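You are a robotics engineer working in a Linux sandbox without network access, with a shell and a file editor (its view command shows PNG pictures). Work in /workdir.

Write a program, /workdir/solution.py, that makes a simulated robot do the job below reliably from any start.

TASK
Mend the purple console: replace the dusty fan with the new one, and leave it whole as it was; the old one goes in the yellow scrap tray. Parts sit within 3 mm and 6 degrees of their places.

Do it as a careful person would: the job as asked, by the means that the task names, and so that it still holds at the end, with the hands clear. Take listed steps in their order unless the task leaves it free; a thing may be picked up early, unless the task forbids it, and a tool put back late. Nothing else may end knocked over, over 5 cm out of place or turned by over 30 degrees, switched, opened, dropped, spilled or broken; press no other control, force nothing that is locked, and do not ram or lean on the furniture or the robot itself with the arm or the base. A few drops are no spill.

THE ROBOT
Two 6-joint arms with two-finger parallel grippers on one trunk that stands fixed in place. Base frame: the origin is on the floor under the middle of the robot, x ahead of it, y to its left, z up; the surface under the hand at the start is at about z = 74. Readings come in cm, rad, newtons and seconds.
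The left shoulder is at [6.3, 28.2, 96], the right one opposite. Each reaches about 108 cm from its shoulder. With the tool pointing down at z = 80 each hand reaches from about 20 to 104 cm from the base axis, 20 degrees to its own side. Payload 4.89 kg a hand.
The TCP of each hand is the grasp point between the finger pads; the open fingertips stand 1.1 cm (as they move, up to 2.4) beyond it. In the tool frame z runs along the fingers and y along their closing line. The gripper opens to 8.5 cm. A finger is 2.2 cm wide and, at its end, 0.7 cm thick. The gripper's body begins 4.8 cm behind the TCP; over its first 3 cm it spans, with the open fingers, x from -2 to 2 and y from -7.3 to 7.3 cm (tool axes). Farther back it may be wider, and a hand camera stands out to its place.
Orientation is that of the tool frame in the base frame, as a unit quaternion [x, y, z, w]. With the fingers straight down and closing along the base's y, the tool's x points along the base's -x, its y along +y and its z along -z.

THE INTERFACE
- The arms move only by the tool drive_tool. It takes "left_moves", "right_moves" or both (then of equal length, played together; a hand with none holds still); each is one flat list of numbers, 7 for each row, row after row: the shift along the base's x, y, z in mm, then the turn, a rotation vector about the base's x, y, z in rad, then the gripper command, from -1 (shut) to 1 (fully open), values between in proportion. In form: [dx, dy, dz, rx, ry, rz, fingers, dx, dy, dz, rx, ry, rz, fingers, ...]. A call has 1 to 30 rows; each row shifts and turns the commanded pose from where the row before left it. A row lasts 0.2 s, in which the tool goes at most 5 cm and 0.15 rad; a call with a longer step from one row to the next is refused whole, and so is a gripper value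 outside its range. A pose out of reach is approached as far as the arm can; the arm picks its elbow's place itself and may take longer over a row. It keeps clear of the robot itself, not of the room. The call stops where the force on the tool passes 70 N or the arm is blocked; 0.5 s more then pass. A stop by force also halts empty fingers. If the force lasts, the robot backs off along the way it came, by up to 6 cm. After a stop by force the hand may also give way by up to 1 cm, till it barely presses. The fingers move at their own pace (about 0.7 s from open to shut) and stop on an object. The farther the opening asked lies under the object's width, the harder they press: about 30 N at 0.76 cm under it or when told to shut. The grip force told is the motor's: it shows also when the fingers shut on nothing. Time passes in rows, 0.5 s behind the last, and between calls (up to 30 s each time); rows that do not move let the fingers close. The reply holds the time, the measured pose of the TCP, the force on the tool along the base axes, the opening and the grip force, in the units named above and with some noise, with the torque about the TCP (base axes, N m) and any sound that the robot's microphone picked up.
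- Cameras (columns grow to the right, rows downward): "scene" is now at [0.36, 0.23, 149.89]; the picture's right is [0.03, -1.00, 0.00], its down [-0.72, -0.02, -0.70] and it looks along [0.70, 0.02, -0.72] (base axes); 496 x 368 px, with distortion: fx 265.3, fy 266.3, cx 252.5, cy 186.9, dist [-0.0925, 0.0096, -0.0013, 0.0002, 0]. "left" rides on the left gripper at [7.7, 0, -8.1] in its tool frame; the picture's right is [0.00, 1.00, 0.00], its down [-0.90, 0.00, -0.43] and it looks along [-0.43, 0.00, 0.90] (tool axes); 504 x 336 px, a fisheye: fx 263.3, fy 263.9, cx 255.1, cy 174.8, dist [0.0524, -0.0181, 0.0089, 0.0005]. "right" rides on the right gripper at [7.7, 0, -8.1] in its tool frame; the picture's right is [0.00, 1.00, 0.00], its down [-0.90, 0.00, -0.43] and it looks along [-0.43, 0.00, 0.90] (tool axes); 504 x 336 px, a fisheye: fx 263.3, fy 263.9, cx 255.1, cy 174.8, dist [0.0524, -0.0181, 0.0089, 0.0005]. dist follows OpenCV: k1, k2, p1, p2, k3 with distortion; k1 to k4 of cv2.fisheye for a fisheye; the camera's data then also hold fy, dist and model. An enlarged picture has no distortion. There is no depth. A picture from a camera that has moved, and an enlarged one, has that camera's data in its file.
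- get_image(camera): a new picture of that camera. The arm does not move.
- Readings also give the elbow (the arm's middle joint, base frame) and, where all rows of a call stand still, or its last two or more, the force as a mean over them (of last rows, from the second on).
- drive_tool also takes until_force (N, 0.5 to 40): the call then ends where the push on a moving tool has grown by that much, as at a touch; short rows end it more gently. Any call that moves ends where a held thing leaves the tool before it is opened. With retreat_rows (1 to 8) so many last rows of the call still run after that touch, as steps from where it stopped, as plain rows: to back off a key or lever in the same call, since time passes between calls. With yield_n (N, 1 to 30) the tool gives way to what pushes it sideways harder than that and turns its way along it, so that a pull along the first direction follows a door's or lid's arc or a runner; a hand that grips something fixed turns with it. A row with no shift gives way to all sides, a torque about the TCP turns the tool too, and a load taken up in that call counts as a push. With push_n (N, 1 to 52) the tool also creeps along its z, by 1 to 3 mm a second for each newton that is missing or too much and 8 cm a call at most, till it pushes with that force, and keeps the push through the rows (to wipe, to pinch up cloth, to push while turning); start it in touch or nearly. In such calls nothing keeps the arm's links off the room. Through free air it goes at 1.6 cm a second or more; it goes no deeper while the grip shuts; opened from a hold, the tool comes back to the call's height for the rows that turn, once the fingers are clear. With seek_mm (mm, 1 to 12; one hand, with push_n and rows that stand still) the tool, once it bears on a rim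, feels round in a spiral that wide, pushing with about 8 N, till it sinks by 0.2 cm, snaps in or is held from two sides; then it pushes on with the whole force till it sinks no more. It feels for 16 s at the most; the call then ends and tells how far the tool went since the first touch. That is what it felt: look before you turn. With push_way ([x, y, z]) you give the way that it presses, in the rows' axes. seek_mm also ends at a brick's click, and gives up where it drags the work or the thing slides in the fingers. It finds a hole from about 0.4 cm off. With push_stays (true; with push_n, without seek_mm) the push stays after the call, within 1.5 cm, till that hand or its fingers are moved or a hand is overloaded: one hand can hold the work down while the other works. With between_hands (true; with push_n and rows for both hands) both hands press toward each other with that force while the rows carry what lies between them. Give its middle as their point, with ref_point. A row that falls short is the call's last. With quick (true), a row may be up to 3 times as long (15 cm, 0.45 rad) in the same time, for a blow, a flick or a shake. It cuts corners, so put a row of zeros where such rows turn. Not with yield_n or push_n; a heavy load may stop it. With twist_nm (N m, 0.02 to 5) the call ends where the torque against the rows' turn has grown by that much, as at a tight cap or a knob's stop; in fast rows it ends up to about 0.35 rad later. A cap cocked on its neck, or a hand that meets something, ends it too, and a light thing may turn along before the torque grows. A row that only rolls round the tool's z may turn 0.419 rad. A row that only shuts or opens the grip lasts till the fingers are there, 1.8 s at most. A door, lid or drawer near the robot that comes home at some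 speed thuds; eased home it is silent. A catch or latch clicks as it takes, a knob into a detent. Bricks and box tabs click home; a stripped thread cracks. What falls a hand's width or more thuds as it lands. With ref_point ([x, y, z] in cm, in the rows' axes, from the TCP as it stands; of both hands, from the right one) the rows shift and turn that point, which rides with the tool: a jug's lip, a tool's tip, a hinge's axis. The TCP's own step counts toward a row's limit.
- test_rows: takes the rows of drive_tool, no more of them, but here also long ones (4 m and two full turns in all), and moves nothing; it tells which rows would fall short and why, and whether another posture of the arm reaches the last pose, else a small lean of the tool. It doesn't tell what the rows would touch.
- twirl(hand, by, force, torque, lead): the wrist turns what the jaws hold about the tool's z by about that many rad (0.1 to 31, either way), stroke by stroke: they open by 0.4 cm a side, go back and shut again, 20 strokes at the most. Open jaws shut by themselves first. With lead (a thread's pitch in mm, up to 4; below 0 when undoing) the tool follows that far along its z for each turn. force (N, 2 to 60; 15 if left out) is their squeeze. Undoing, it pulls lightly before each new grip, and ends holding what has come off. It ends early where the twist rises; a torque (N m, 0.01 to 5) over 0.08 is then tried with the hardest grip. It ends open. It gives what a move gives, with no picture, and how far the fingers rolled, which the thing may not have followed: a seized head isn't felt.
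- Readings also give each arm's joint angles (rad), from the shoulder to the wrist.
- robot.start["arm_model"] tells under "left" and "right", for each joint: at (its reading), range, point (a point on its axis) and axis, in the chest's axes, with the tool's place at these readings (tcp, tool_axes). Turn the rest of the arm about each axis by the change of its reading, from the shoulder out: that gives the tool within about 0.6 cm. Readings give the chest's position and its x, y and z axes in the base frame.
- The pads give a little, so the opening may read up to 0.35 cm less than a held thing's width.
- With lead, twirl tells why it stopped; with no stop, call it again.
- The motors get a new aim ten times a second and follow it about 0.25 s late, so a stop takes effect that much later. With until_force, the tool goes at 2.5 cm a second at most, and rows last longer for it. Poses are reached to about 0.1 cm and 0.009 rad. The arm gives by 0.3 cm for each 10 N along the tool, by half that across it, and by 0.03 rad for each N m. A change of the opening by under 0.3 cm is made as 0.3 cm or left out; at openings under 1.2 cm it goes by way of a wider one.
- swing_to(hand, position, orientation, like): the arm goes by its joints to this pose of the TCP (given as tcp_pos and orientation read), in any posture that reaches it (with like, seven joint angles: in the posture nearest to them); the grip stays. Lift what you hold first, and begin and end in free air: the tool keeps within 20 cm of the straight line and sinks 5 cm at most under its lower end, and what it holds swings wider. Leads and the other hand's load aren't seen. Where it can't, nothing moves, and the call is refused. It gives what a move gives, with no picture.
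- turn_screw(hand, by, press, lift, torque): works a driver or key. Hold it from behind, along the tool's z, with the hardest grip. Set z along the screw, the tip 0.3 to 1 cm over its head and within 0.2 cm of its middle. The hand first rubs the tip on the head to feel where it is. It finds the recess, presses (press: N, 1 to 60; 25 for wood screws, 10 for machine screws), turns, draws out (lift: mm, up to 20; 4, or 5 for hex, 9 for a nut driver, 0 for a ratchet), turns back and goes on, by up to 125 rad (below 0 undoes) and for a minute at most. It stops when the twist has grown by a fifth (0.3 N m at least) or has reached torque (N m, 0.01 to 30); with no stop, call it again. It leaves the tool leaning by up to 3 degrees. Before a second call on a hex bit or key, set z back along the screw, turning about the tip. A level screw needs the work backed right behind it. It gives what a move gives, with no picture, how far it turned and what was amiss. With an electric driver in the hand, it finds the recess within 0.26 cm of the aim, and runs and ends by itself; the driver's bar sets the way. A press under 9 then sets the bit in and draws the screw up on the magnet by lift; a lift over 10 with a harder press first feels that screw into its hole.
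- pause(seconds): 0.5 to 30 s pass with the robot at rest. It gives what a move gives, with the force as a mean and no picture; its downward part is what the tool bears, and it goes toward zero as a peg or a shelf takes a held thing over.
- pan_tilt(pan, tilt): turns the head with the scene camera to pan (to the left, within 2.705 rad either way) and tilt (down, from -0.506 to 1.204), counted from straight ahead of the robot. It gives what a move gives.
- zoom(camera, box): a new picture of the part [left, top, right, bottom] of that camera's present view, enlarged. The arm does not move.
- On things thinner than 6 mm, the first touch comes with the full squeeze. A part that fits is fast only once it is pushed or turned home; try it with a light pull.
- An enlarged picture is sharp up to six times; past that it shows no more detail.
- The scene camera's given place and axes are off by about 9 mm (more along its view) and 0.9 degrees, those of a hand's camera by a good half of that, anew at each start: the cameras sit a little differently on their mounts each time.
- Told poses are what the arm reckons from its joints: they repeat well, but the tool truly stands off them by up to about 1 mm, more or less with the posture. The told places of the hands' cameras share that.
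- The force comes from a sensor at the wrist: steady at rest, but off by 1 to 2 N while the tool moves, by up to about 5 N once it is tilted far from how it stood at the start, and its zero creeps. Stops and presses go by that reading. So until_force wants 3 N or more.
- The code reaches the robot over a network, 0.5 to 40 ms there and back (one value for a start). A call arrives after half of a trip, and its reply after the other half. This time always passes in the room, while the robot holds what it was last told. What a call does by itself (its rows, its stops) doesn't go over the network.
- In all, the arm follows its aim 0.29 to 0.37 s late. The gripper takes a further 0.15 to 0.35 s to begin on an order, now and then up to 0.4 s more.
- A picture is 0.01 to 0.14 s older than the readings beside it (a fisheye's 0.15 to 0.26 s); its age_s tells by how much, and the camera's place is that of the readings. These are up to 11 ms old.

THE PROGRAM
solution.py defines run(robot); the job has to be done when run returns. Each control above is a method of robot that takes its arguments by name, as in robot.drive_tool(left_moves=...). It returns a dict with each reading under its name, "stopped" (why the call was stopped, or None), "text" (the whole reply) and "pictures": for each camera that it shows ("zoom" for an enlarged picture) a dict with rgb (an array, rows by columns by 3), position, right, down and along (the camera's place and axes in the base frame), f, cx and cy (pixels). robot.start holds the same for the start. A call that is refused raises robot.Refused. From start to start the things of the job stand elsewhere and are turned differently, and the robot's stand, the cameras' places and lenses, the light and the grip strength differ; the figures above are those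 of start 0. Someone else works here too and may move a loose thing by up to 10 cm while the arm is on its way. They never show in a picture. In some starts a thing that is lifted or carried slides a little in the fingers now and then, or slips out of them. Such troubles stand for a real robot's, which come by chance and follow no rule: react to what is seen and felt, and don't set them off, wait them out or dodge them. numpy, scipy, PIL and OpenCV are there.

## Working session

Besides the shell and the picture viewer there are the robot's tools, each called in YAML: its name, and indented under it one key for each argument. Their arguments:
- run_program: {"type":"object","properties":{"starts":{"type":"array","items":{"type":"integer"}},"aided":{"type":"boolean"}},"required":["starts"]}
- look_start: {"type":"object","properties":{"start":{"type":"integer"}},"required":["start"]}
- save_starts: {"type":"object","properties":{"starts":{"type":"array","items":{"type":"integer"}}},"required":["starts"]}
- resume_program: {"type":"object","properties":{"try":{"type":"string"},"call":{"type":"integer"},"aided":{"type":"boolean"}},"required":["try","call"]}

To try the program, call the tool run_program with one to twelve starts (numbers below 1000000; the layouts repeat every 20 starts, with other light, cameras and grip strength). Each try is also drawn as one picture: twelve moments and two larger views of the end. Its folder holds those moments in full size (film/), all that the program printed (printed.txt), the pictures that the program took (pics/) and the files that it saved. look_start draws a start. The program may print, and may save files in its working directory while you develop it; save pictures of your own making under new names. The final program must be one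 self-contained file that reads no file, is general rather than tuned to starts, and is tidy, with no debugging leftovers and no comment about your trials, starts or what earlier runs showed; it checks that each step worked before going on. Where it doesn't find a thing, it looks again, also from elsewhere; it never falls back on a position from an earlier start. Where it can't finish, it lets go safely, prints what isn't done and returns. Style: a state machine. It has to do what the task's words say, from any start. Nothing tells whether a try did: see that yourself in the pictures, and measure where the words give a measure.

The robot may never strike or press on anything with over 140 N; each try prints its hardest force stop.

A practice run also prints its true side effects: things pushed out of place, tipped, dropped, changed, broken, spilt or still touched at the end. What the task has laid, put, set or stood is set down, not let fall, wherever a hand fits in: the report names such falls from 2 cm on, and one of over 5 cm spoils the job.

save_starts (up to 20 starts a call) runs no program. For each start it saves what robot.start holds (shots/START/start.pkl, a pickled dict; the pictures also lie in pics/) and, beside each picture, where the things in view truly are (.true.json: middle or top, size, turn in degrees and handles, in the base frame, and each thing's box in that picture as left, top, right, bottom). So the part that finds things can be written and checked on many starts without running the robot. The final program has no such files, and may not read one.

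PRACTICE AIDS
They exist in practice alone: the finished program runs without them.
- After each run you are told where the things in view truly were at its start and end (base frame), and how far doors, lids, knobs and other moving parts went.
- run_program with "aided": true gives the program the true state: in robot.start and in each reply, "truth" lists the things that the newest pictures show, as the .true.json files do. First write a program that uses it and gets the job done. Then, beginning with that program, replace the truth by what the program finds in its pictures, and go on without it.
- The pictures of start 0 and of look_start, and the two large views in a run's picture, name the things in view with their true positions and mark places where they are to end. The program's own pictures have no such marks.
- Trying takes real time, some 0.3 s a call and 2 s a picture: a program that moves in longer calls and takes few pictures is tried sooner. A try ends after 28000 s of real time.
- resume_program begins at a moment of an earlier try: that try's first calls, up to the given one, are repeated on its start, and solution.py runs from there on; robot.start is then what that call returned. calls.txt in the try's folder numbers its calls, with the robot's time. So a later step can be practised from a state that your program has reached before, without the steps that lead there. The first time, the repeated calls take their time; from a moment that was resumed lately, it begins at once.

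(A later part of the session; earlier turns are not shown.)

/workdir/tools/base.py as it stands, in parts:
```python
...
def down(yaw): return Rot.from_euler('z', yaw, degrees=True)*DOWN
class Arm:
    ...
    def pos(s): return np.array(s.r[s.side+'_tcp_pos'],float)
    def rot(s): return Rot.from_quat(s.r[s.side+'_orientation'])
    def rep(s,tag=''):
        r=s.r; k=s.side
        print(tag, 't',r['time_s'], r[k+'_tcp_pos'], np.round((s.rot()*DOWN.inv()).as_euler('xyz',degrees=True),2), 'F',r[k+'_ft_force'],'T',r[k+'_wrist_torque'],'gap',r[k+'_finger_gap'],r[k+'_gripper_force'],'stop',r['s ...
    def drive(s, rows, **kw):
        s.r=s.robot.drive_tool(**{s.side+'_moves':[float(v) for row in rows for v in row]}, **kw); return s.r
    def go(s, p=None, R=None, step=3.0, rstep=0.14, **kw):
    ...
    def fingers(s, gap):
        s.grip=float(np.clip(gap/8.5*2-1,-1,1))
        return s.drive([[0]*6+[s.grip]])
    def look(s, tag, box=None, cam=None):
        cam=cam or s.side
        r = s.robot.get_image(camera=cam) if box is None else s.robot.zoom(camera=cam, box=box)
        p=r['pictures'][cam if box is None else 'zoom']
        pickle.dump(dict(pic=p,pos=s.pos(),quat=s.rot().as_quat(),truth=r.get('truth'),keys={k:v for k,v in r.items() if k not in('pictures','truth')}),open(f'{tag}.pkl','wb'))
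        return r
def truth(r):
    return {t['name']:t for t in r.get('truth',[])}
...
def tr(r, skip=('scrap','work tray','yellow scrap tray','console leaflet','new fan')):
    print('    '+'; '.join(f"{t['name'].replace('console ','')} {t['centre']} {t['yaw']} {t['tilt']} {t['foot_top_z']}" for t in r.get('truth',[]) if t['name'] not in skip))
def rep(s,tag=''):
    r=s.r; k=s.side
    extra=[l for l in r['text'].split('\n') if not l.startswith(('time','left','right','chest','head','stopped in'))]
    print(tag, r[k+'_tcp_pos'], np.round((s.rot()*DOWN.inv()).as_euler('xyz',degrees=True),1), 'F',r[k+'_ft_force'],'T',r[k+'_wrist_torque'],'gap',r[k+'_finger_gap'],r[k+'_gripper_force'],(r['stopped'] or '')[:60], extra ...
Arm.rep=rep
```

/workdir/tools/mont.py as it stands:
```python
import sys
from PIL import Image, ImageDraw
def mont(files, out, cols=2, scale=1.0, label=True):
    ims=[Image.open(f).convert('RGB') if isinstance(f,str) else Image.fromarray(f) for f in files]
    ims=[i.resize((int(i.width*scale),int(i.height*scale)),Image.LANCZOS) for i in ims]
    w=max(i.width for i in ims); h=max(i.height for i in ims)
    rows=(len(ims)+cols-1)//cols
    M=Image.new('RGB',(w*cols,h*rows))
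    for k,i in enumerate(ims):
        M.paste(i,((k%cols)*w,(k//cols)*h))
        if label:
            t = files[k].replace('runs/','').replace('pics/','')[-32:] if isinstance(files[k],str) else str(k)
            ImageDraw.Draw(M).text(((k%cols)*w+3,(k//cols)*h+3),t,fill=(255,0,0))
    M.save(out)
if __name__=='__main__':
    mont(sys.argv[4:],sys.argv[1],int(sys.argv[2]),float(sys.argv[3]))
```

```bash
cd /workdir; d=$(ls -d runs/* | tail -1); head -28 $d/printed.txt | sed 's/stopped in.*changed/STOP/'; tail -1 $d/calls.txt
```

```text
down [67.48, -16.49, 77.6] [ 0.2  0.1 90.5] F [0.2, -0.2, 0.2] T [0.01, 0.03, 0.02] gap 7.2 0.0  
grip [67.47, -16.49, 77.62] [ 0.4  0.1 90.5] F [0.2, -0.1, 0.4] T [-0.02, 0.02, 0.02] gap 5.65 29.7  
over [69.96, 4.54, 83.0] [-0.3  0.2 89.9] F [0.1, -0.4, -0.4] T [0.05, 0.0, 0.0] gap 5.65 29.6  
-- 0 0 [69.87, 4.44, 80.48] [ 0.1  0.1 89.9] F [0.0, 0.3, 0.4] T [-0.06, 0.02, 0.02] gap 5.65 29.7  
set [69.94, 4.47, 78.24] [ 0.2  0.1 90. ] F [-0.3, 0.2, 0.8] T [-0.07, 0.02, 0.02] gap 5.65 29.7 stopped in row 13 (right hand): the force on the tool change 
    new fan [69.9, 6.5, 76.2] -91.0 0 [75.3, 77.1]; case [69.9, 2.9, 76.6] -90.0 0 [74.7, 78.6]
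-- 0.15 0 [70.02, 4.47, 80.47] [-0.2 -0.4 89.8] F [0.0, 0.0, -0.5] T [-0.01, 0.0, -0.01] gap 5.65 29.5  
set [69.98, 4.49, 78.53] [-0.3 -0.3 90.4] F [-0.4, -0.5, 1.2] T [0.0, 0.06, 0.04] gap 5.65 29.6 stopped in row 13 (right hand): the force on the tool change 
    new fan [70.0, 6.5, 76.5] -91.0 1 [75.6, 77.5]; case [69.9, 2.9, 76.6] -90.0 0 [74.7, 78.6]
-- 0.3 0 [70.28, 4.49, 80.52] [ 0.2  0.3 89.8] F [0.1, 0.1, -0.2] T [-0.03, 0.01, -0.02] gap 5.65 29.5  
set [70.15, 4.47, 78.74] [-0.1  0.1 89.9] F [-0.1, -0.6, 1.0] T [0.05, -0.03, 0.01] gap 5.65 29.3 stopped in row 13 (right hand): the force on the tool change 
    new fan [70.2, 6.5, 76.7] -91.0 0 [75.8, 77.6]; case [69.9, 2.9, 76.6] -90.0 0 [74.7, 78.6]
-- 0 0.15 [69.9, 4.68, 80.43] [ 0.2  0.1 89.9] F [0.3, 0.1, -0.7] T [-0.04, 0.04, -0.01] gap 5.65 29.5  
set [69.92, 4.68, 78.7] [ 0.2 -0.1 89.8] F [0.1, -0.2, 0.3] T [0.01, 0.0, 0.01] gap 5.65 29.6 stopped in row 11 (right hand): the force on the tool change 
    new fan [69.9, 6.7, 76.7] -91.0 0 [75.8, 77.6]; case [69.9, 2.9, 76.6] -90.0 0 [74.7, 78.6]
-- 0 0.3 [69.88, 4.78, 80.5] [-0.2 -0.1 90.4] F [-0.1, -0.2, -0.4] T [0.01, -0.01, -0.01] gap 5.65 29.6  
set [69.93, 4.81, 78.65] [-0.2 -0.  89.8] F [0.2, -0.2, -0.1] T [0.0, 0.03, 0.0] gap 5.65 29.9 stopped in row 13 (right hand): the force on the tool change 
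    new fan [70.0, 6.9, 76.7] -91.0 1 [75.7, 77.6]; case [69.9, 2.9, 76.6] -90.0 0 [74.7, 78.6]
-- 0 -0.3 [69.85, 4.2, 80.53] [ 0.3  0.  89.8] F [0.0, -0.2, -0.7] T [0.0, 0.01, -0.02] gap 5.65 29.4  
set [69.87, 4.19, 78.75] [-0.2  0.  90.4] F [0.3, -0.1, 1.4] T [0.01, 0.01, 0.01] gap 5.65 29.4 stopped in row 12 (right hand): the force on the tool change 
    new fan [69.9, 6.2, 76.8] -91.0 1 [75.8, 77.7]; case [69.9, 2.9, 76.6] -90.0 0 [74.7, 78.6]
-- 0 0 [69.88, 4.5, 80.48] [-0.1 -0.1 90. ] F [0.1, -0.6, -0.7] T [0.07, 0.01, -0.02] gap 5.65 29.5  
set [69.93, 4.5, 78.25] [ 0.2  0.1 89.8] F [0.0, 0.2, 1.4] T [-0.03, -0.01, 0.02] gap 5.65 29.5 stopped in row 13 (right hand): the force on the tool change 
    new fan [69.9, 6.5, 76.2] -91.0 1 [75.3, 77.2]; case [69.9, 2.9, 76.6] -90.0 0 [74.7, 78.6]
open [69.93, 4.5, 78.25] [ 0.2  0.1 89.8] F [0.1, -0.1, 0.4] T [-0.01, 0.02, 0.01] gap 6.6 0.1  
    new fan [69.9, 6.5, 76.2] -91.0 0 [75.3, 77.1]; case [69.9, 2.9, 76.6] -90.0 0 [74.7, 78.6]
grip [50.02, -25.02, 76.58] [-0.1 -0.1  0.1] F [-0.1, -0.2, 0.2] T [0.01, -0.01, 0.01] gap 1.6 29.4  
    fan bracket [70.0, 6.6, 80.8] -91.0 0 [80.4, 81.2]; case [69.9, 2.9, 76.6] -90.0 0 [74.7, 78.6]
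166 251.8 s drive_tool
```

```bash
cd /workdir; sed -i "s/(r\['stopped'\] or '')\[:60\]/('STOP' if 'as much as' in (r['stopped'] or '') else r['stopped'] or '')/" tools/base.py; cat tools/base.py > solution.py; cat >> solution.py <<'EOF'
def run(robot):
    A=Arm(robot,'right',-1)
    A.r=robot.pause(seconds=0.5)
    cx,cy=69.93,2.9
    Z=[0]*6+[-1]
    A.drive([[0,0,5,0,0,0,-1]]); A.fingers(3.5); A.go([cx,cy+3.6,86],down(0)); A.look('a')
    SK=('scrap','work tray','yellow scrap tray','console leaflet','console cover','new fan','fan bracket','dusty fan')
    A.go([46,12,86],down(90)); A.fingers(7.2)
    A.go([46,12,76.15],down(90),step=1); A.fingers(0); A.rep('grip')
    A.go([46,12,84],down(90),step=1); A.look('d0')
    A.go([cx,cy,84],down(90),step=2); tr(A.look('d1'),SK)
    for dx,dy in ((0,0),(0.12,0),(0,0.12),(0.2,0.2)):
        A.go([cx+dx,cy+dy,81.5],down(90),step=1)
        A.go([cx+dx,cy+dy,79.6],down(90),step=0.2,until_force=5); A.rep(f'set {dx} {dy}'); tr(A.r,SK)
    t=A.r['time_s']
    A.drive([Z]*3,push_n=8,seek_mm=5); A.rep('seek'); tr(A.r,SK); print(A.r['time_s']-t)
    A.drive([[0,0,1.5,0,0,0,-1]]); A.rep()
    A.fingers(7.2); A.go([cx,cy,87],down(90)); tr(A.look('d2'),SK)
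    SK=('scrap','work tray','yellow scrap tray','console leaflet','air duct','new fan','fan bracket','dusty fan')
    A.go([45.93,-10.02,86],down(90)); A.fingers(6)
    A.go([45.93,-10.02,79.25],down(90),step=1); A.fingers(0); A.rep('grip')
    A.go([45.93,-10.02,86],down(90),step=1); A.look('c0')
    A.go([cx,cy,86],down(90),step=2); tr(A.look('c1'),SK)
    for dx,dy in ((0.4,0),(0,0.4),(0.2,0),(0,0.2),(0.1,0),(0,0.1),(0,0)):
        A.go([cx+dx,cy+dy,83.5],down(90),step=1)
        A.go([cx+dx,cy+dy,81.4],down(90),step=0.2,until_force=5); A.rep(f'set {dx} {dy}'); tr(A.r,SK)
    for i in range(12):
        A.drive([[0,0,-1.2,0,0,0,-1],Z,Z]); A.rep('A')
        if 'heard' in A.r['text']: break
    tr(A.r,SK)
    A.drive([[0,0,5,0,0,0,-1]]); A.fingers(6); A.go([cx,cy,90],down(90)); tr(A.look('c2'))
EOF
```

```text
(no output)
```

resume_program:
  try: "runs/014_start0"
  call: 166
  aided: true

```text
start 0: the program ran to its end; ended at 350 s after 62 calls; force stops 0; side effects: none; picture: runs/015_start0/film.png
truly, at the start (base frame, cm): new fan middle [67.5, -14.5, 75.6], turned -90.0 degrees; console cover middle [69.5, 3.0, 78.5], turned -90.0 degrees; scrap top [69.5, 21.2, 75.1], turned -90.0 degrees; yellow scrap tray middle [69.5, 21.2, 76.0], turned -90.0 degrees; console case middle [69.5, 3.0, 76.6], turned -90.0 degrees; work tray middle [69.5, 3.0, 74.3], turned -90.0 degrees
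truly, at the end (base frame, cm): new fan middle [70.0, 6.5, 76.2], turned -90.0 degrees; air duct middle [70.0, 2.9, 78.4], turned -90.0 degrees; fan bracket middle [69.9, 6.5, 77.5], turned -90.0 degrees; console cover middle [70.0, 2.9, 78.5], turned -90.0 degrees; dusty fan middle [69.6, 21.2, 76.0], turned -90.0 degrees; scrap top [69.5, 21.2, 75.1], turned -90.0 degrees; console case middle [70.0, 2.9, 76.6], turned -90.0 degrees; work tray middle [69.5, 3.0, 74.3], turned -90.0 degrees; yellow scrap tray middle [69.5, 21.2, 76.0], turned -90.0 degrees; console leaflet middle [95.4, 1.8, 87.3], turned -88.0 degrees
 0.4 [69.97, 3.29, 82.05] [ 0.  0. 90.] F [-0.2, -0.2, -0.5] T [0.01, -0.03, 0.0] gap 4.2 28.9 STOP 
    cover [69.9, 3.2, 78.8] -90.0 1 [76.7, 81.0]; case [70.0, 3.0, 76.6] -90.0 0 [74.7, 78.6]
set 0.2 0 [70.16, 2.88, 82.34] [ 0.  -0.2 90. ] F [0.2, -0.7, 0.4] T [0.12, 0.05, 0.03] gap 4.2 29.4 STOP 
    cover [70.1, 2.8, 79.1] -90.0 1 [77.0, 81.2]; case [70.0, 3.0, 76.6] -90.0 0 [74.7, 78.6]
set 0 0.2 [69.92, 3.13, 81.9] [-0.2 -0.3 89.8] F [0.1, -0.4, 0.8] T [0.13, -0.02, -0.02] gap 4.2 29.5 STOP 
    cover [69.9, 3.0, 78.7] -90.0 1 [76.6, 80.8]; case [70.0, 3.0, 76.6] -90.0 0 [74.7, 78.6]
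set 0.1 0 [70.03, 2.9, 82.27] [ 0.  -0.3 90. ] F [0.1, 0.3, 0.5] T [0.08, 0.02, 0.0] gap 4.2 29.4 STOP 
    cover [70.0, 2.8, 79.0] -90.0 1 [77.0, 81.1]; case [69.9, 3.0, 76.6] -90.0 0 [74.7, 78.6]
set 0 0.1 [69.98, 3.05, 81.85] [-0.1 -0.2 90.2] F [0.2, 0.2, 1.8] T [0.22, 0.02, 0.0] gap 4.2 29.6 STOP 
    cover [70.0, 2.9, 78.6] -90.0 1 [76.6, 80.7]; case [69.9, 3.0, 76.6] -90.0 0 [74.7, 78.6]
set 0 0 [69.95, 3.0, 81.88] [-0.  -0.2 90.2] F [-0.6, 0.6, 0.8] T [0.14, 0.04, 0.01] gap 4.2 29.5 STOP 
    cover [69.9, 2.9, 78.7] -90.0 1 [76.6, 80.7]; case [69.9, 2.9, 76.6] -90.0 0 [74.7, 78.6]
A [69.94, 2.98, 81.86] [ 0.  -0.2 89.8] F [-0.4, 2.5, 2.1] T [0.31, 0.05, 0.08] gap 4.2 29.4  
A [69.96, 2.95, 81.83] [-0.1 -0.4 89.7] F [-0.9, 2.3, 4.1] T [0.36, 0.06, 0.05] gap 4.2 29.3  
A [69.97, 2.96, 81.79] [ 0.  -0.3 89.7] F [-1.7, -0.2, 5.8] T [0.4, 0.0, 0.06] gap 4.2 29.6  
A [69.98, 2.94, 81.78] [ 0.  -0.3 89.8] F [-2.7, 0.9, 8.3] T [0.4, 0.11, 0.09] gap 4.2 29.9  
A [69.98, 2.97, 81.77] [ 0.  -0.2 89.8] F [-2.6, -0.9, 10.0] T [0.33, 0.07, 0.11] gap 4.2 29.8  
A [69.98, 2.97, 81.76] [ 0.  -0.2 89.8] F [-3.2, 1.1, 12.1] T [0.23, 0.17, 0.1] gap 4.2 30.0  
A [69.99, 2.96, 81.76] [ 0.  -0.2 89.8] F [-3.7, 0.6, 14.3] T [0.2, 0.17, 0.11] gap 4.2 29.7  
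A [70.0, 2.99, 81.75] [ 0.1 -0.1 89.9] F [-4.3, -1.2, 16.0] T [0.15, 0.17, 0.16] gap 4.2 29.8  
A [70.01, 2.99, 81.75] [ 0.1 -0.1 89.9] F [-3.9, 0.6, 17.9] T [0.21, 0.21, 0.15] gap 4.2 29.9  
A [69.95, 2.98, 81.66] [ 0.  -0.2 89.8] F [-4.8, 0.2, 21.3] T [0.19, 0.24, 0.1] gap 4.2 29.9  ['heard: snap']
    cover [69.9, 2.9, 78.4] -90.0 0 [76.5, 80.4]; case [69.9, 2.9, 76.6] -90.0 0 [74.7, 78.6]
    air duct [70.0, 2.9, 78.4] -90.0 0 [77.9, 78.8]; fan bracket [69.9, 6.5, 77.5] -90.0 0 [77.1, 77.8]; cover [70.0, 2.9, 78.5] -90.0 0 [76.5, 80.4]; dusty fan [69.6, 21.2, 76.0] -90.0 0 [75.1, 76.9]; case [70.0, 2.9, 76.6] -90.0 0 [74.7, 78.6]
```

```bash
cd /workdir; d=$(ls -d runs/* | tail -1); head -18 $d/printed.txt ; tail -1 $d/calls.txt
```

```text
grip [46.03, 11.94, 76.13] [ 0.1  0.1 90. ] F [0.0, 0.1, 1.0] T [0.0, -0.02, 0.0] gap 5.75 29.7  
    air duct [70.0, 3.0, 82.3] -90.0 0 [81.8, 82.7]; case [70.0, 2.9, 76.6] -90.0 0 [74.7, 78.6]
set 0 0 [69.97, 2.9, 80.05] [ 0.2  0.  90. ] F [-0.3, -0.5, 1.4] T [0.09, 0.01, 0.03] gap 5.75 29.7 STOP 
    air duct [70.0, 3.0, 78.4] -90.0 0 [77.9, 78.8]; case [70.0, 2.9, 76.6] -90.0 0 [74.7, 78.6]
set 0.12 0 [70.02, 2.87, 80.57] [ 0.  -0.2 90. ] F [-0.6, -0.5, -0.4] T [-0.01, 0.05, 0.06] gap 5.75 29.7 STOP 
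    air duct [70.0, 2.9, 78.9] -90.0 0 [78.4, 79.4]; case [70.0, 2.9, 76.6] -90.0 0 [74.7, 78.6]
set 0 0.12 [69.95, 3.09, 80.72] [ 0.  -0.2 89.9] F [-0.3, 0.2, 0.2] T [-0.04, -0.04, 0.01] gap 5.75 29.2 STOP 
    air duct [69.9, 3.1, 79.0] -90.0 0 [78.6, 79.5]; case [70.0, 2.9, 76.6] -90.0 0 [74.7, 78.6]
set 0.2 0.2 [70.14, 3.1, 80.74] [-0.2 -0.  89.9] F [-0.2, -0.4, 1.4] T [0.07, -0.03, 0.01] gap 5.75 30.1 STOP 
    air duct [70.1, 3.2, 79.1] -90.0 0 [78.6, 79.5]; case [70.0, 2.9, 76.6] -90.0 0 [74.7, 78.6]
seek [70.01, 2.91, 80.04] [ 0.1 -0.1 90. ] F [-0.3, -0.3, 1.1] T [0.0, -0.05, 0.02] gap 5.75 29.4 stopped in row 3 (right hand): it sank and bears again, or is held from two sides; the commanded pose is now the measured one ['the right tool went since the first touch: [-0.16, -0.13, -0.68]']
    air duct [70.0, 3.0, 78.4] -90.0 0 [77.9, 78.8]; case [70.0, 2.9, 76.6] -90.0 0 [74.7, 78.6]
4.100000000000023
 [69.99, 2.9, 80.12] [ 0.2  0.  90. ] F [-0.5, -0.1, 0.0] T [0.01, -0.07, 0.01] gap 5.75 29.6  
    air duct [70.0, 3.0, 78.4] -90.0 0 [77.9, 78.8]; case [70.0, 2.9, 76.6] -90.0 0 [74.7, 78.6]
grip [45.94, -9.95, 79.17] [ 0.  -0.2 90. ] F [0.3, -0.1, 0.8] T [0.02, 0.02, 0.01] gap 4.2 29.6  
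    cover [69.9, 2.7, 82.6] -90.0 0 [80.6, 84.6]; case [70.0, 2.9, 76.6] -90.0 0 [74.7, 78.6]
set 0.4 0 [70.36, 2.94, 82.17] [ 0.1 -0.1 90.2] F [0.3, -0.2, 0.9] T [-0.1, 0.08, 0.03] gap 4.2 29.5 STOP 
228 350.4 s get_image
```

```bash
cd /workdir
cat tools/base.py > solution.py; cat >> solution.py <<'EOF'
def run(robot):
    A=Arm(robot,'right',1)
    P=A.pos(); R=A.rot()
    rng=np.random.default_rng(0)
    def move(p,Rn,n,still):
        nonlocal P,R
        d=(p-P)*10/n; rv=(Rn*R.inv()).as_rotvec()/n
        A.drive([[*d,*rv,1]]*n+[[0]*6+[1]]*still); P=p.copy(); R=Rn
    def err(tag):
        print(tag, np.round((A.pos()-P)*10,1), np.round((A.rot()*R.inv()).as_rotvec(degrees=True),2), A.r['right_joint angles'])
    move(np.array([69.5,3,88.]),down(90),14,0); err('first')
    A.r=robot.pause(seconds=1); err('pause')
    for k in range(6):
        p=np.array([69.5,3,88.])+rng.uniform(-4,4,3); move(p,down(90+rng.uniform(-20,20)),5,2); err('far')
        move(p+[0,0,-1.0],R,1,2); err('   1 row down')
        move(p+[0,0,-2.0],R,5,2); err('   5 rows down')
    for k in range(8):
        move(P+[0.03,0,0],R,1,1); err('x step')
    for k in range(8):
        move(P,Rot.from_euler('z',0.15,degrees=True)*R,1,1); err('yaw step')
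EOF
```

```text
(no output)
```

run_program:
  starts: [0]
  aided: true

```text
start 0: the program ran to its end; ended at 56 s after 36 calls; force stops 0; side effects: none; picture: runs/016_start0/film.png
truly, at the start (base frame, cm): new fan middle [67.5, -14.5, 75.6], turned -90.0 degrees; console cover middle [69.5, 3.0, 78.5], turned -90.0 degrees; scrap top [69.5, 21.2, 75.1], turned -90.0 degrees; yellow scrap tray middle [69.5, 21.2, 76.0], turned -90.0 degrees; console case middle [69.5, 3.0, 76.6], turned -90.0 degrees; work tray middle [69.5, 3.0, 74.3], turned -90.0 degrees
truly, at the end (base frame, cm): new fan middle [67.5, -14.5, 75.6], turned -90.0 degrees; console cover middle [69.5, 3.0, 78.5], turned -90.0 degrees; scrap top [69.5, 21.2, 75.1], turned -90.0 degrees; console case middle [69.5, 3.0, 76.6], turned -90.0 degrees; work tray middle [69.5, 3.0, 74.3], turned -90.0 degrees; yellow scrap tray middle [69.5, 21.2, 76.0], turned -90.0 degrees; console leaflet middle [95.4, 1.8, 87.3], turned -88.0 degrees
.482, 0.829, 0.0, 1.026, 1.859, 1.573, -0.745]
   5 rows down [ 0.4 -0.1  0.9] [ 0.04 -0.25  0.19] [0.482, 0.838, 0.0, 1.037, 1.878, 1.573, -0.745]
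far [-0.1  0.1  0.6] [ 0.25  0.05 -0.01] [0.384, 0.775, 0.0, 1.115, 1.892, 1.567, -0.96]
   1 row down [-0.1  0.3  0. ] [ 0.25  0.05 -0.01] [0.384, 0.784, 0.0, 1.127, 1.913, 1.567, -0.96]
   5 rows down [0.1 0.4 0.6] [ 0.16 -0.02 -0.01] [0.384, 0.792, 0.0, 1.136, 1.93, 1.567, -0.96]
far [ 0.2 -0.   0.2] [ 0.17  0.16 -0.15] [0.431, 0.866, 0.0, 1.042, 1.904, 1.569, -1.084]
   1 row down [0.  0.1 0.3] [ 0.17  0.16 -0.15] [0.431, 0.874, 0.0, 1.052, 1.923, 1.569, -1.084]
   5 rows down [0.1 0.3 0.3] [ 0.17  0.16 -0.15] [0.431, 0.883, 0.0, 1.061, 1.943, 1.569, -1.084]
far [-0.1  0.1  0.4] [-0.09  0.24 -0.05] [0.429, 0.66, 0.0, 1.33, 1.984, 1.573, -1.243]
   1 row down [-0.2  0.3  0.5] [-0.17  0.15 -0.05] [0.429, 0.67, 0.0, 1.339, 2.005, 1.573, -1.243]
   5 rows down [0.2 0.2 0.4] [-0.17  0.15 -0.05] [0.429, 0.681, 0.0, 1.349, 2.026, 1.573, -1.243]
x step [-0.1  0.2  0.4] [-0.09  0.24 -0.05] [0.429, 0.681, 0.0, 1.349, 2.026, 1.573, -1.243]
x step [-0.4  0.2  0.4] [-0.09  0.24 -0.05] [0.429, 0.681, 0.0, 1.349, 2.026, 1.573, -1.243]
x step [0.1 0.2 0.2] [-0.17  0.15 -0.05] [0.428, 0.682, 0.0, 1.346, 2.025, 1.573, -1.243]
x step [-0.2  0.2  0.2] [-0.09  0.24 -0.05] [0.428, 0.682, 0.0, 1.346, 2.025, 1.573, -1.243]
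x step [-0.5  0.2  0.2] [-0.17  0.15 -0.05] [0.428, 0.682, 0.0, 1.346, 2.025, 1.573, -1.243]
x step [0.1 0.4 0.4] [-0.17  0.15 -0.05] [0.428, 0.684, 0.0, 1.342, 2.023, 1.573, -1.244]
x step [-0.2  0.4  0.4] [-0.09  0.24 -0.05] [0.428, 0.684, 0.0, 1.342, 2.023, 1.573, -1.244]
x step [-0.5  0.4  0.4] [-0.17  0.15 -0.05] [0.428, 0.684, 0.0, 1.342, 2.023, 1.573, -1.244]
yaw step [-0.5  0.4  0.4] [-0.17  0.15 -0.2 ] [0.428, 0.684, 0.0, 1.342, 2.023, 1.573, -1.244]
yaw step [-0.5  0.4  0.4] [-0.17  0.15  0.14] [0.428, 0.684, 0.0, 1.342, 2.023, 1.573, -1.253]
yaw step [-0.5  0.4  0.4] [-0.17  0.15 -0.01] [0.428, 0.684, 0.0, 1.342, 2.023, 1.573, -1.253]
yaw step [-0.5  0.4  0.4] [-0.17  0.15 -0.16] [0.428, 0.684, 0.0, 1.342, 2.023, 1.573, -1.253]
yaw step [-0.4  0.4  0.4] [-0.17  0.15  0.17] [0.428, 0.684, 0.0, 1.342, 2.023, 1.573, -1.262]
yaw step [-0.4  0.4  0.4] [-0.17  0.15  0.02] [0.428, 0.684, 0.0, 1.342, 2.023, 1.573, -1.262]
yaw step [-0.5  0.4  0.4] [-0.17  0.15 -0.13] [0.428, 0.684, 0.0, 1.342, 2.023, 1.573, -1.262]
yaw step [-0.5  0.4  0.4] [-0.17  0.15 -0.28] [0.428, 0.684, 0.0, 1.342, 2.023, 1.573, -1.262]
```

```bash
cd /workdir; d=$(ls -d runs/* | tail -1); head -16 $d/printed.txt
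```

```text
first [-0.1  0.   0. ] [-0.08  0.24  0.  ] [0.443, 0.785, 0.0, 1.145, 1.927, 1.569, -1.129]
pause [ 0.  -0.4  0.2] [0.   0.16 0.  ] [0.442, 0.784, 0.0, 1.147, 1.929, 1.569, -1.127]
far [ 0.5 -0.5  0.2] [ 0.07 -0.09  0.05] [0.414, 0.817, 0.0, 1.189, 2.005, 1.569, -0.82]
   1 row down [ 0.8 -0.4  0.6] [ 0.07 -0.09  0.12] [0.415, 0.827, 0.0, 1.196, 2.025, 1.569, -0.82]
   5 rows down [ 0.5 -0.5  0.5] [0.   0.   0.12] [0.415, 0.84, 0.0, 1.204, 2.042, 1.569, -0.82]
far [0.  0.3 0.5] [-0.  -0.  -0.1] [0.468, 0.88, 0.0, 0.948, 1.829, 1.571, -1.262]
   1 row down [ 0.  -0.   0.5] [-0.  -0.  -0.1] [0.468, 0.888, 0.0, 0.96, 1.848, 1.571, -1.262]
   5 rows down [0.  0.1 0.4] [ 0.01 -0.16 -0.1 ] [0.468, 0.895, 0.0, 0.97, 1.868, 1.571, -1.262]
far [ 0.4 -0.2  0.4] [ 0.04 -0.25  0.19] [0.482, 0.822, 0.0, 1.012, 1.838, 1.573, -0.745]
   1 row down [ 0.2 -0.3  0.4] [ 0.04 -0.25  0.19] [0.482, 0.829, 0.0, 1.026, 1.859, 1.573, -0.745]
   5 rows down [ 0.4 -0.1  0.9] [ 0.04 -0.25  0.19] [0.482, 0.838, 0.0, 1.037, 1.878, 1.573, -0.745]
far [-0.1  0.1  0.6] [ 0.25  0.05 -0.01] [0.384, 0.775, 0.0, 1.115, 1.892, 1.567, -0.96]
   1 row down [-0.1  0.3  0. ] [ 0.25  0.05 -0.01] [0.384, 0.784, 0.0, 1.127, 1.913, 1.567, -0.96]
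   5 rows down [0.1 0.4 0.6] [ 0.16 -0.02 -0.01] [0.384, 0.792, 0.0, 1.136, 1.93, 1.567, -0.96]
far [ 0.2 -0.   0.2] [ 0.17  0.16 -0.15] [0.431, 0.866, 0.0, 1.042, 1.904, 1.569, -1.084]
   1 row down [0.  0.1 0.3] [ 0.17  0.16 -0.15] [0.431, 0.874, 0.0, 1.052, 1.923, 1.569, -1.084]
```

```bash
cd /workdir
cat tools/base.py > solution.py; cat >> solution.py <<'EOF'
def run(robot):
    A=Arm(robot,'right',1); B=Arm(robot,'left',1)
    c=np.array(truth(robot.start)['console cover']['centre'])
    B.go([50,35,102],step=4)
    A.r=B.r
    k=0
    for yaw,z,tilt in ((-90,92,0),(0,92,0),(0,85,0),(170,92,0),(90,96,0),(90,85,0),(90,88,20)):
        R=down(yaw)*Rot.from_euler('y',tilt,degrees=True)
        cam=R.apply([7.7,0,-8.1]); al=R.apply([-0.2,0,0.98])
        p=np.array([c[0],c[1],79.2])-al*((z+8.1-79.2)/-al[2])-cam
        A.go(p,R,step=4); A.drive([[0]*6+[1]])
        w=150 if z<90 else 125
        A.look(f'v{k}',[255-w,20,255+w,200]); k+=1
EOF
```

```text
(no output)
```

run_program:
  starts: [0,5,17,10]
  aided: true

```text
start 0: the program ran to its end; ended at 26 s after 22 calls; force stops 0; side effects: none; picture: runs/017_start0/film.png
truly, at the start (base frame, cm): new fan middle [67.5, -14.5, 75.6], turned -90.0 degrees; console cover middle [69.5, 3.0, 78.5], turned -90.0 degrees; scrap top [69.5, 21.2, 75.1], turned -90.0 degrees; yellow scrap tray middle [69.5, 21.2, 76.0], turned -90.0 degrees; console case middle [69.5, 3.0, 76.6], turned -90.0 degrees; work tray middle [69.5, 3.0, 74.3], turned -90.0 degrees
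truly, at the end (base frame, cm): new fan middle [67.5, -14.5, 75.6], turned -90.0 degrees; console cover middle [69.5, 3.0, 78.5], turned -90.0 degrees; scrap top [69.5, 21.2, 75.1], turned -90.0 degrees; console case middle [69.5, 3.0, 76.6], turned -90.0 degrees; work tray middle [69.5, 3.0, 74.3], turned -90.0 degrees; yellow scrap tray middle [69.5, 21.2, 76.0], turned -90.0 degrees; console leaflet middle [95.4, 1.8, 87.3], turned -88.0 degrees

start 5: the program ran to its end; ended at 26 s after 22 calls; force stops 0; side effects: none; picture: runs/017_start5/film.png
truly, at the start (base frame, cm): new fan middle [59.0, -11.3, 75.6], turned 121.0 degrees; console cover middle [64.5, 3.0, 78.5], turned -90.0 degrees; scrap top [64.5, 21.2, 75.1], turned -90.0 degrees; yellow scrap tray middle [64.5, 21.2, 76.0], turned -90.0 degrees; console case middle [64.5, 3.0, 76.6], turned -90.0 degrees; work tray middle [64.5, 3.0, 74.3], turned -90.0 degrees; console leaflet middle [89.0, 8.3, 87.3], turned -93.0 degrees
truly, at the end (base frame, cm): new fan middle [59.0, -11.3, 75.6], turned 121.0 degrees; console cover middle [64.5, 3.0, 78.5], turned -90.0 degrees; scrap top [64.5, 21.2, 75.1], turned -90.0 degrees; console case middle [64.5, 3.0, 76.6], turned -90.0 degrees; work tray middle [64.5, 3.0, 74.3], turned -90.0 degrees; yellow scrap tray middle [64.5, 21.2, 76.0], turned -90.0 degrees; console leaflet middle [89.0, 8.3, 87.3], turned -93.0 degrees

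start 17: the program ran to its end; ended at 25 s after 22 calls; force stops 0; side effects: none; picture: runs/017_start17/film.png
truly, at the start (base frame, cm): new fan middle [61.7, -14.2, 75.6], turned 126.0 degrees; console cover middle [69.5, 3.0, 78.5], turned -90.0 degrees; scrap top [69.5, 21.2, 75.1], turned -90.0 degrees; yellow scrap tray middle [69.5, 21.2, 76.0], turned -90.0 degrees; console case middle [69.5, 3.0, 76.6], turned -90.0 degrees; work tray middle [69.5, 3.0, 74.3], turned -90.0 degrees; console leaflet middle [94.6, 10.3, 87.3], turned -91.0 degrees
truly, at the end (base frame, cm): new fan middle [61.7, -14.2, 75.6], turned 126.0 degrees; console cover middle [69.5, 3.0, 78.5], turned -90.0 degrees; scrap top [69.5, 21.2, 75.1], turned -90.0 degrees; console case middle [69.5, 3.0, 76.6], turned -90.0 degrees; work tray middle [69.5, 3.0, 74.3], turned -90.0 degrees; yellow scrap tray middle [69.5, 21.2, 76.0], turned -90.0 degrees; console leaflet middle [94.6, 10.3, 87.3], turned -91.0 degrees

start 10: the program ran to its end; ended at 25 s after 22 calls; force stops 0; side effects: none; picture: runs/017_start10/film.png
truly, at the start (base frame, cm): new fan middle [72.7, -25.6, 75.6], turned -17.0 degrees; console cover middle [79.5, -7.0, 78.5], turned -90.0 degrees; scrap top [79.5, 11.2, 75.1], turned -90.0 degrees; yellow scrap tray middle [79.5, 11.2, 76.0], turned -90.0 degrees; console case middle [79.5, -7.0, 76.6], turned -90.0 degrees; work tray middle [79.5, -7.0, 74.3], turned -90.0 degrees
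truly, at the end (base frame, cm): new fan middle [72.7, -25.6, 75.6], turned -17.0 degrees; console cover middle [79.5, -7.0, 78.5], turned -90.0 degrees; scrap top [79.5, 11.2, 75.1], turned -90.0 degrees; console case middle [79.5, -7.0, 76.6], turned -90.0 degrees; work tray middle [79.5, -7.0, 74.3], turned -90.0 degrees; yellow scrap tray middle [79.5, 11.2, 76.0], turned -90.0 degrees; console leaflet middle [104.4, -11.6, 87.3], turned -88.0 degrees
```

```bash
cd /workdir; ls runs | tail -4
```

```text
017_start0
017_start10
017_start17
017_start5
```

```bash
cd /workdir; mkdir -p src; cat > src/a_geom.py <<'EOF'
import cv2
import numpy as np
from scipy.spatial.transform import Rotation

# ---------------------------------------------------------------------------------------------
# Poses: 4 x 4 matrices, lengths in cm
# ---------------------------------------------------------------------------------------------


def pose(x=0.0, y=0.0, z=0.0, yaw=0.0):
    """A level pose; yaw in degrees."""
    c, s = np.cos(np.radians(yaw)), np.sin(np.radians(yaw))
    return np.array([[c, -s, 0, x], [s, c, 0, y], [0, 0, 1, z], [0, 0, 0, 1.0]])


def rigid(shift=(0, 0, 0), turn=(0, 0, 0)):
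    """A pose from a shift and a rotation vector."""
    T = np.eye(4)
    T[:3, :3] = Rotation.from_rotvec(turn).as_matrix()
    T[:3, 3] = shift
    return T


def inverse(T):
    U = np.eye(4)
    U[:3, :3] = T[:3, :3].T
    U[:3, 3] = -T[:3, :3].T @ T[:3, 3]
    return U


def carried(T, points):
    return np.asarray(points) @ T[:3, :3].T + T[:3, 3]


def shifted(T, dx=0.0, dy=0.0, dz=0.0):
    return pose(dx, dy, dz) @ T


def turn_of(T):
    return Rotation.from_matrix(T[:3, :3]).as_rotvec()


def yaw_of(T):
    return np.degrees(np.arctan2(T[1, 0] - T[0, 1], T[0, 0] + T[1, 1]))


def tilt_of(T):
    return np.degrees(np.arccos(min(1.0, abs(T[2, 2]))))


def levelled(T, z=None):
    return pose(T[0, 3], T[1, 3], T[2, 3] if z is None else z, yaw_of(T))


def wrapped(degrees):
    return (degrees + 180.0) % 360.0 - 180.0


def apart(A, B):
    """Distance (cm) and angle (degrees) between two poses."""
    D = inverse(A) @ B
    return np.linalg.norm(D[:3, 3]), np.degrees(np.linalg.norm(turn_of(D)))


# Fingers straight down, closing along y, the hand camera on the -x side.
DOWN = np.diag([-1.0, 1.0, -1.0, 1.0])
EOF
cat > src/b_shapes.py <<'EOF'


# ---------------------------------------------------------------------------------------------
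# Shapes. A shape's frame is the middle of its underside, with the axes of the console's case:
# y along the case from the heat sink to the fan.
# ---------------------------------------------------------------------------------------------

STEP = 0.25  # spacing of the points along an edge


def box_outline(hx, hy, radius, far_radius=None, at=(0.0, 0.0)):
    """Points and outward normals of a rounded rectangle; far_radius is that of its +y corners."""
    far_radius = radius if far_radius is None else far_radius
    corners = [(1, 1, far_radius), (-1, 1, far_radius), (-1, -1, radius), (1, -1, radius)]
    points, normals = [], []
    for k, (sx, sy, r) in enumerate(corners):
        middle = np.array([sx * (hx - r), sy * (hy - r)])
        n = int(round(r * np.pi / 2 / STEP))
        for a in (k + (np.arange(n) + 0.5) / max(n, 1)) * np.pi / 2:
            normals.append([np.cos(a), np.sin(a)])
            points.append(middle + r * np.array(normals[-1]))
        tx, ty, tr = corners[(k + 1) % 4]
        out = np.array([np.cos((k + 1) * np.pi / 2), np.sin((k + 1) * np.pi / 2)])
        a, b = middle + r * out, np.array([tx * (hx - tr), ty * (hy - tr)]) + tr * out
        n = int(round(np.linalg.norm(b - a) / STEP))
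        for t in (np.arange(n) + 0.5) / max(n, 1):
            points.append(a + t * (b - a))
            normals.append(out)
    return np.array(points) + at, np.array(normals)


def ring(x, y, radius):
    n = max(14, int(2 * np.pi * radius / STEP))
    a = np.arange(n) * 2 * np.pi / n
    normals = np.c_[np.cos(a), np.sin(a)]
    return radius * normals + (x, y), normals


def polygon(corners):
    """Points and outward normals of a polygon given anticlockwise."""
    points, normals = [], []
    corners = np.array(corners, float)
    for a, b in zip(corners, np.roll(corners, -1, axis=0)):
        length = np.linalg.norm(b - a)
        for t in np.linspace(0.2, 0.8, max(3, int(length / STEP))):
            points.append(a + t * (b - a))
            normals.append(np.array([b[1] - a[1], a[0] - b[0]]) / length)
    return np.array(points), np.array(normals)


class Shape:
    """The edges by which a thing is recognised.

    Each edge is (outline, height, foot): an outline with a foot is a wall that goes down to that
    height, and shows its lower edge too from where the wall faces the camera.
    """

    def __init__(self, size, edges):
        self.size = np.array(size, float)
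        points, normals, twins, group = [], [], [], []
        for k, ((xy, normal), height, foot) in enumerate(edges):
            levels = [(height, height)] if foot is None else [(height, foot), (foot, height)]
            for z, twin in levels:
                points.append(np.c_[xy, np.full(len(xy), z)])
                normals.append(np.c_[normal, np.zeros(len(xy))])
                twins.append(np.full(len(xy), twin - z))
                group.append(np.full(len(xy), k))
        self.points, self.normals = np.vstack(points), np.vstack(normals)
        self.tangents = np.cross([0.0, 0.0, 1.0], self.normals)
        self.to_twin, self.group = np.concatenate(twins), np.concatenate(group)

    def box(self, T):
        """The thing's bounding box as (pose, low corner, high corner)."""
        return T, self.size * (-0.5, -0.5, 0), self.size * (0.5, 0.5, 1)

    def corners(self):
        return np.array([self.size * (x, y, z) for x in (-0.5, 0.5) for y in (-0.5, 0.5) for z in (0, 1)])
EOF
cat > src/c_view.py <<'EOF'


# ---------------------------------------------------------------------------------------------
# Pictures and the fitting of shapes to them
# ---------------------------------------------------------------------------------------------


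def camera_pose(picture):
    T = np.eye(4)
    axes = np.array([picture["right"], picture["down"], picture["along"]], float).T
    T[:3, :3] = Rotation.from_matrix(axes).as_matrix()
    T[:3, 3] = picture["position"]
    return T


def sample(image, pixels):
    """The image's values at these (column, row) places, of any leading shape."""
    flat = np.asarray(pixels, np.float32).reshape(-1, 2)
    rows = -(-len(flat) // 1024)
    grid = np.zeros((rows * 1024, 2), np.float32)
    grid[:len(flat)] = flat
    values = cv2.remap(image, grid.reshape(rows, 1024, 2), None, cv2.INTER_LINEAR,
                       borderMode=cv2.BORDER_REPLICATE)
    return values.reshape(rows * 1024, -1)[:len(flat)].reshape(*np.shape(pixels)[:-1], -1)


class View:
    """An enlarged, hence undistorted, picture and the place that it was taken from."""

    def __init__(self, picture, mount=None, boxes=()):
        self.rgb = np.asarray(picture["rgb"], np.float32)
        self.smooth = cv2.GaussianBlur(self.rgb, (0, 0), 0.9)
        self.f = picture["f"]
        self.centre = np.array([picture["cx"], picture["cy"]]) - PIXEL_ORIGIN
        self.told = camera_pose(picture)
        self.camera = self.told if mount is None else self.told @ mount
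        self.boxes = list(boxes)

    def project(self, points):
        local = (np.asarray(points) - self.camera[:3, 3]) @ self.camera[:3, :3]
        return self.f * local[..., :2] / np.maximum(local[..., 2:], 0.1) + self.centre

    def on_plane(self, pixels, z):
        """Where these pixels' rays meet the level plane at height z."""
        xy = (np.asarray(pixels, float) - self.centre) / self.f
        rays = np.concatenate([xy, np.ones_like(xy[..., :1])], -1) @ self.camera[:3, :3].T
        return self.camera[:3, 3] + rays * (z - self.camera[2, 3]) / np.minimum(rays[..., 2:], -0.05)

    def shows(self, points, margin=3.0):
        """Which points lie inside the picture and behind none of the known boxes."""
        pixels = self.project(points)
        limit = np.array(self.rgb.shape[1::-1]) - 1 - margin
        seen = np.all((pixels > margin) & (pixels < limit), axis=-1)
        for T, low, high in self.boxes:
            U = inverse(T)
            eye = carried(U, self.camera[:3, 3])
            rays = carried(U, points) - eye
            rays[np.abs(rays) < 1e-9] = 1e-9
            a, b = (low - eye) / rays, (high - eye) / rays
            enter, leave = np.minimum(a, b).max(-1), np.maximum(a, b).min(-1)
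            seen &= ~((enter < leave) & (enter < 1.0) & (leave > 0.0))
        return seen


PIXEL_ORIGIN = 0.0
MIN_CONTRAST = 0.012  # relative change of colour per pixel that counts as an edge


class Match:
    """A shape's visible edge points in one view, each paired with the best edge nearby."""

    def __init__(self, view, shape, T, reach):
        points = carried(T, shape.points)
        pixels = view.project(points)
        along = view.project(points + 0.01 * shape.tangents @ T[:3, :3].T) - pixels
        along /= np.linalg.norm(along, axis=1, keepdims=True) + 1e-12
        across = np.c_[along[:, 1], -along[:, 0]]

        facing = np.sum((view.camera[:3, 3] - points) * (shape.normals @ T[:3, :3].T), axis=1) > 0
        twin = np.sum((view.project(points + np.outer(shape.to_twin, T[:3, 2])) - pixels) * across, axis=1)
        narrow_wall = facing & (shape.to_twin != 0) & (np.abs(twin) < 4.0)
        keep = view.shows(points) & (facing | (shape.to_twin <= 0))
        keep &= ~(narrow_wall & ((shape.to_twin > 0) | (np.abs(twin) > 0.8)))
        self.index = np.flatnonzero(keep)
        self.local, self.across = shape.points[keep], across[keep]
        self.offset = self.strength = np.zeros(0)
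        self.found = pixels[keep]
        if not keep.any():
            return

        steps = np.arange(-reach - 1.5, reach + 1.51, 0.5)
        spots = self.found[:, None] + steps[:, None] * self.across[:, None]
        strip = np.mean([sample(view.smooth, spots + k * along[keep][:, None]) for k in (-2, -1, 0, 1, 2)], axis=0)
        slope = (strip[:, 4:] - strip[:, :-4]) / 2.0
        level = np.mean(strip[:, 4:] + strip[:, :-4], axis=2) / 2.0
        size = np.linalg.norm(slope, axis=2)
        inner, steps = size[:, 1:-1], steps[3:-3]
        peak = (inner >= size[:, :-2]) & (inner > size[:, 2:])
        contrast = inner / (level[:, 1:-1] + 30.0)
        merit = peak * contrast / (contrast + 0.05) * np.exp(-0.5 * (steps / (0.7 * reach)) ** 2)
        best, rows = merit.argmax(axis=1), np.arange(len(merit))
        before, here, after = size[rows, best], size[rows, best + 1], size[rows, best + 2]
        nudge = np.clip(0.25 * (before - after) / np.minimum(before - 2 * here + after, -1e-6), -0.25, 0.25)
        self.offset = steps[best] + nudge
        self.strength = contrast[rows, best] * peak[rows, best]
        self.found = self.found + self.offset[:, None] * self.across

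    def errors(self, view, T):
        return np.sum((view.project(carried(T, self.local)) - self.found) * self.across, axis=1)

    def weights(self, errors, reach):
        firm = np.clip((self.strength - MIN_CONTRAST) / 0.05, 0.0, 1.0)
        return firm / (1.0 + (errors / (0.2 * reach + 0.2)) ** 2) ** 2

    def hits(self):
        return (np.abs(self.offset) < 1.0) & (self.strength > 1.5 * MIN_CONTRAST)


def solve(views, shape, place, spread, reaches):
    """Robust fit of parameters q, with a prior of zero and these spreads, to the views' edges.

    place(q) gives the shape's pose, and may also move the views' cameras.
    """
    spread = np.asarray(spread, float)
    q = np.zeros(len(spread))

    def errors(q):
        T = place(q)
        return np.concatenate([m.errors(v, T) for m, v in zip(matches, views)])

    for reach in reaches:
        T = place(q)
        matches = [Match(v, shape, T, reach) for v in views]
        now = errors(q)
        if len(now) < 12:
            break
        slopes = np.array([(errors(q + 1e-4 * e) - now) / 1e-4 for e in np.eye(len(q))]).T
        cuts = np.cumsum([len(m.index) for m in matches])[:-1]
        step = np.zeros(len(q))
        for _ in range(5):
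            parts = np.split(now + slopes @ step, cuts)
            w = np.concatenate([m.weights(e, reach) for m, e in zip(matches, parts)]) / (0.3 * reach) ** 2
            normal = slopes.T @ (w[:, None] * slopes) + np.diag(spread ** -2.0)
            step = -np.linalg.solve(normal, slopes.T @ (w * now) + q / spread ** 2)
        q += step
    return place(q), q


def fit(views, shape, guess, spread, reaches=(8, 5, 3, 2, 2)):
    """The shape's pose near a guess; spread bounds its shifts and turns in its own axes."""
    top = pose(z=shape.size[2])
    return solve(views, shape, lambda q: guess @ top @ rigid(q[:3], q[3:]) @ inverse(top), spread, reaches)[0]
EOF
cat > tools/dev.py <<'EOF'
import sys,pickle,glob,json,os
import numpy as np, cv2
np.set_printoptions(suppress=True,precision=3,linewidth=200)
sys.path.insert(0,'/workdir/tools')
from mont import mont
for f in sorted(glob.glob('/workdir/src/[a-y]_*.py')): exec(compile(open(f).read(),f,'exec'))
def fingers0(tool,gap):
    tip=np.interp(gap,[0,4,6,8.5],[2.42,2.26,1.9,1.1]); h=gap/2
    b=[(tool,np.array([-3,-8,-20]),np.array([3,8,-4.6]))]
    for s in (1,-1):
        lo,hi=sorted((s*(h-0.05),s*(h+1.5)));b.append((tool,np.array([-1.25,lo,tip-4]),np.array([1.25,hi,tip+.1])))
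        lo,hi=sorted((s*(h-0.05),s*8));b.append((tool,np.array([-2,lo,-6]),np.array([2,hi,tip-3.4])))
    return b
def load0(f,mount=None,gap=8.5):
    d=pickle.load(open(f,'rb')); T=np.eye(4); T[:3,:3]=Rotation.from_quat(d['quat']).as_matrix(); T[:3,3]=d['pos']
    v=View(d['pic'],mount,fingers0(T,gap)); v.tool=T; v.truth={t['name']:t for t in d['truth'] or []}
    return v
def draw(v,items,scale=2,gain=1.0):
    im=cv2.resize(np.clip(v.rgb*gain,0,255).astype(np.uint8),None,fx=scale,fy=scale,interpolation=cv2.INTER_CUBIC)
    for sh,T in items:
        m=Match(v,sh,T,2.5); h=m.hits()
        for p,k in zip(v.project(carried(T,m.local)),h):
            cv2.circle(im,tuple(np.round(((p+.5)*scale-.5)*16).astype(int)),int(16*0.6*scale),(0,255,0) if k else (255,0,0),-1,cv2.LINE_AA,4)
    return im
def ortho(v,T,z,hx,hy,res=60):
    xs=np.arange(-hx,hx,1/res); ys=np.arange(-hy,hy,1/res)
    X,Y=np.meshgrid(xs,ys,indexing='ij')
    P=carried(T,np.stack([X,Y,np.full_like(X,z)],-1))
    return sample(v.rgb,v.project(P))
def grid(im,hx,hy,res=60,gain=1):
    im=np.clip(im*gain,0,255).astype(np.uint8).copy()
    for x in range(-int(hx),int(hx)+1):
        for y in range(-int(hy),int(hy)+1):
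            cv2.drawMarker(im,(int(round((y+hy)*res)),int(round((x+hx)*res))),(255,0,0) if x and y else (255,255,0),cv2.MARKER_CROSS,7,1)
    return im
EOF
cat > /tmp/t1.py <<'EOF'
exec(open('/workdir/tools/dev.py').read())
def mk(p):
    return Shape((12.6,17.6,3.9),[(box_outline(6.3,8.8,p[0]),p[1],0.0),(box_outline(p[2],p[3],p[4]),p[5],p[1])])
p0=np.array([1.2,2.75,2.1,6.5,0.8,3.95])
ims=[]
for s,c in ((0,(69.5,3)),(5,(64.5,3)),(17,(69.5,3)),(10,(79.5,-7))):
    vs=[load0(f'runs/017_start{s}/v{k}.pkl') for k in range(7)]
    sh=mk(p0)
    def place(q):
        for v in vs: v.camera=v.told@rigid(q[:3],q[3:6])
        return pose(c[0]+q[6],c[1]+q[7],76.5+q[8],q[9])
    T,q=solve(vs,sh,place,[.5]*3+[.02]*3+[1,1,1,3],(25,18,12,8,5,3,2,2))
    print(s,q,[round(Match(v,sh,T,2.5).hits().mean(),2) for v in vs])
    if s in(0,5): ims+=[draw(v,[(sh,T)],1.3) for v in (vs[0],vs[2],vs[6])]
mont(ims,'view/a.png',3)
EOF
python3 /tmp/t1.py
```

```text
0 [0.09  0.451 0.189 0.002 0.002 0.006 0.012 0.094 0.046 0.048] [np.float64(0.98), np.float64(0.99), np.float64(0.85), np.float64(0.99), np.float64(0.89), np.float64(0.97), np.float64(1.0)]
5 [ 0.236 -0.027  1.673 -0.001 -0.008  0.011 -0.01   0.133 -0.049 -1.013] [np.float64(0.97), np.float64(0.99), np.float64(0.94), np.float64(0.99), np.float64(0.96), np.float64(0.92), np.float64(0.96)]
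17 [-0.264 -0.029 -0.06   0.019  0.007  0.008 -0.059 -0.06   0.053 -0.489] [np.float64(0.98), np.float64(0.99), np.float64(0.95), np.float64(1.0), np.float64(0.89), np.float64(1.0), np.float64(0.98)]
10 [ 0.168  0.08  -1.452 -0.002  0.017 -0.005  0.057 -0.069 -0.013  0.631] [np.float64(0.97), np.float64(0.97), np.float64(0.95), np.float64(0.97), np.float64(0.99), np.float64(1.0), np.float64(1.0)]
```

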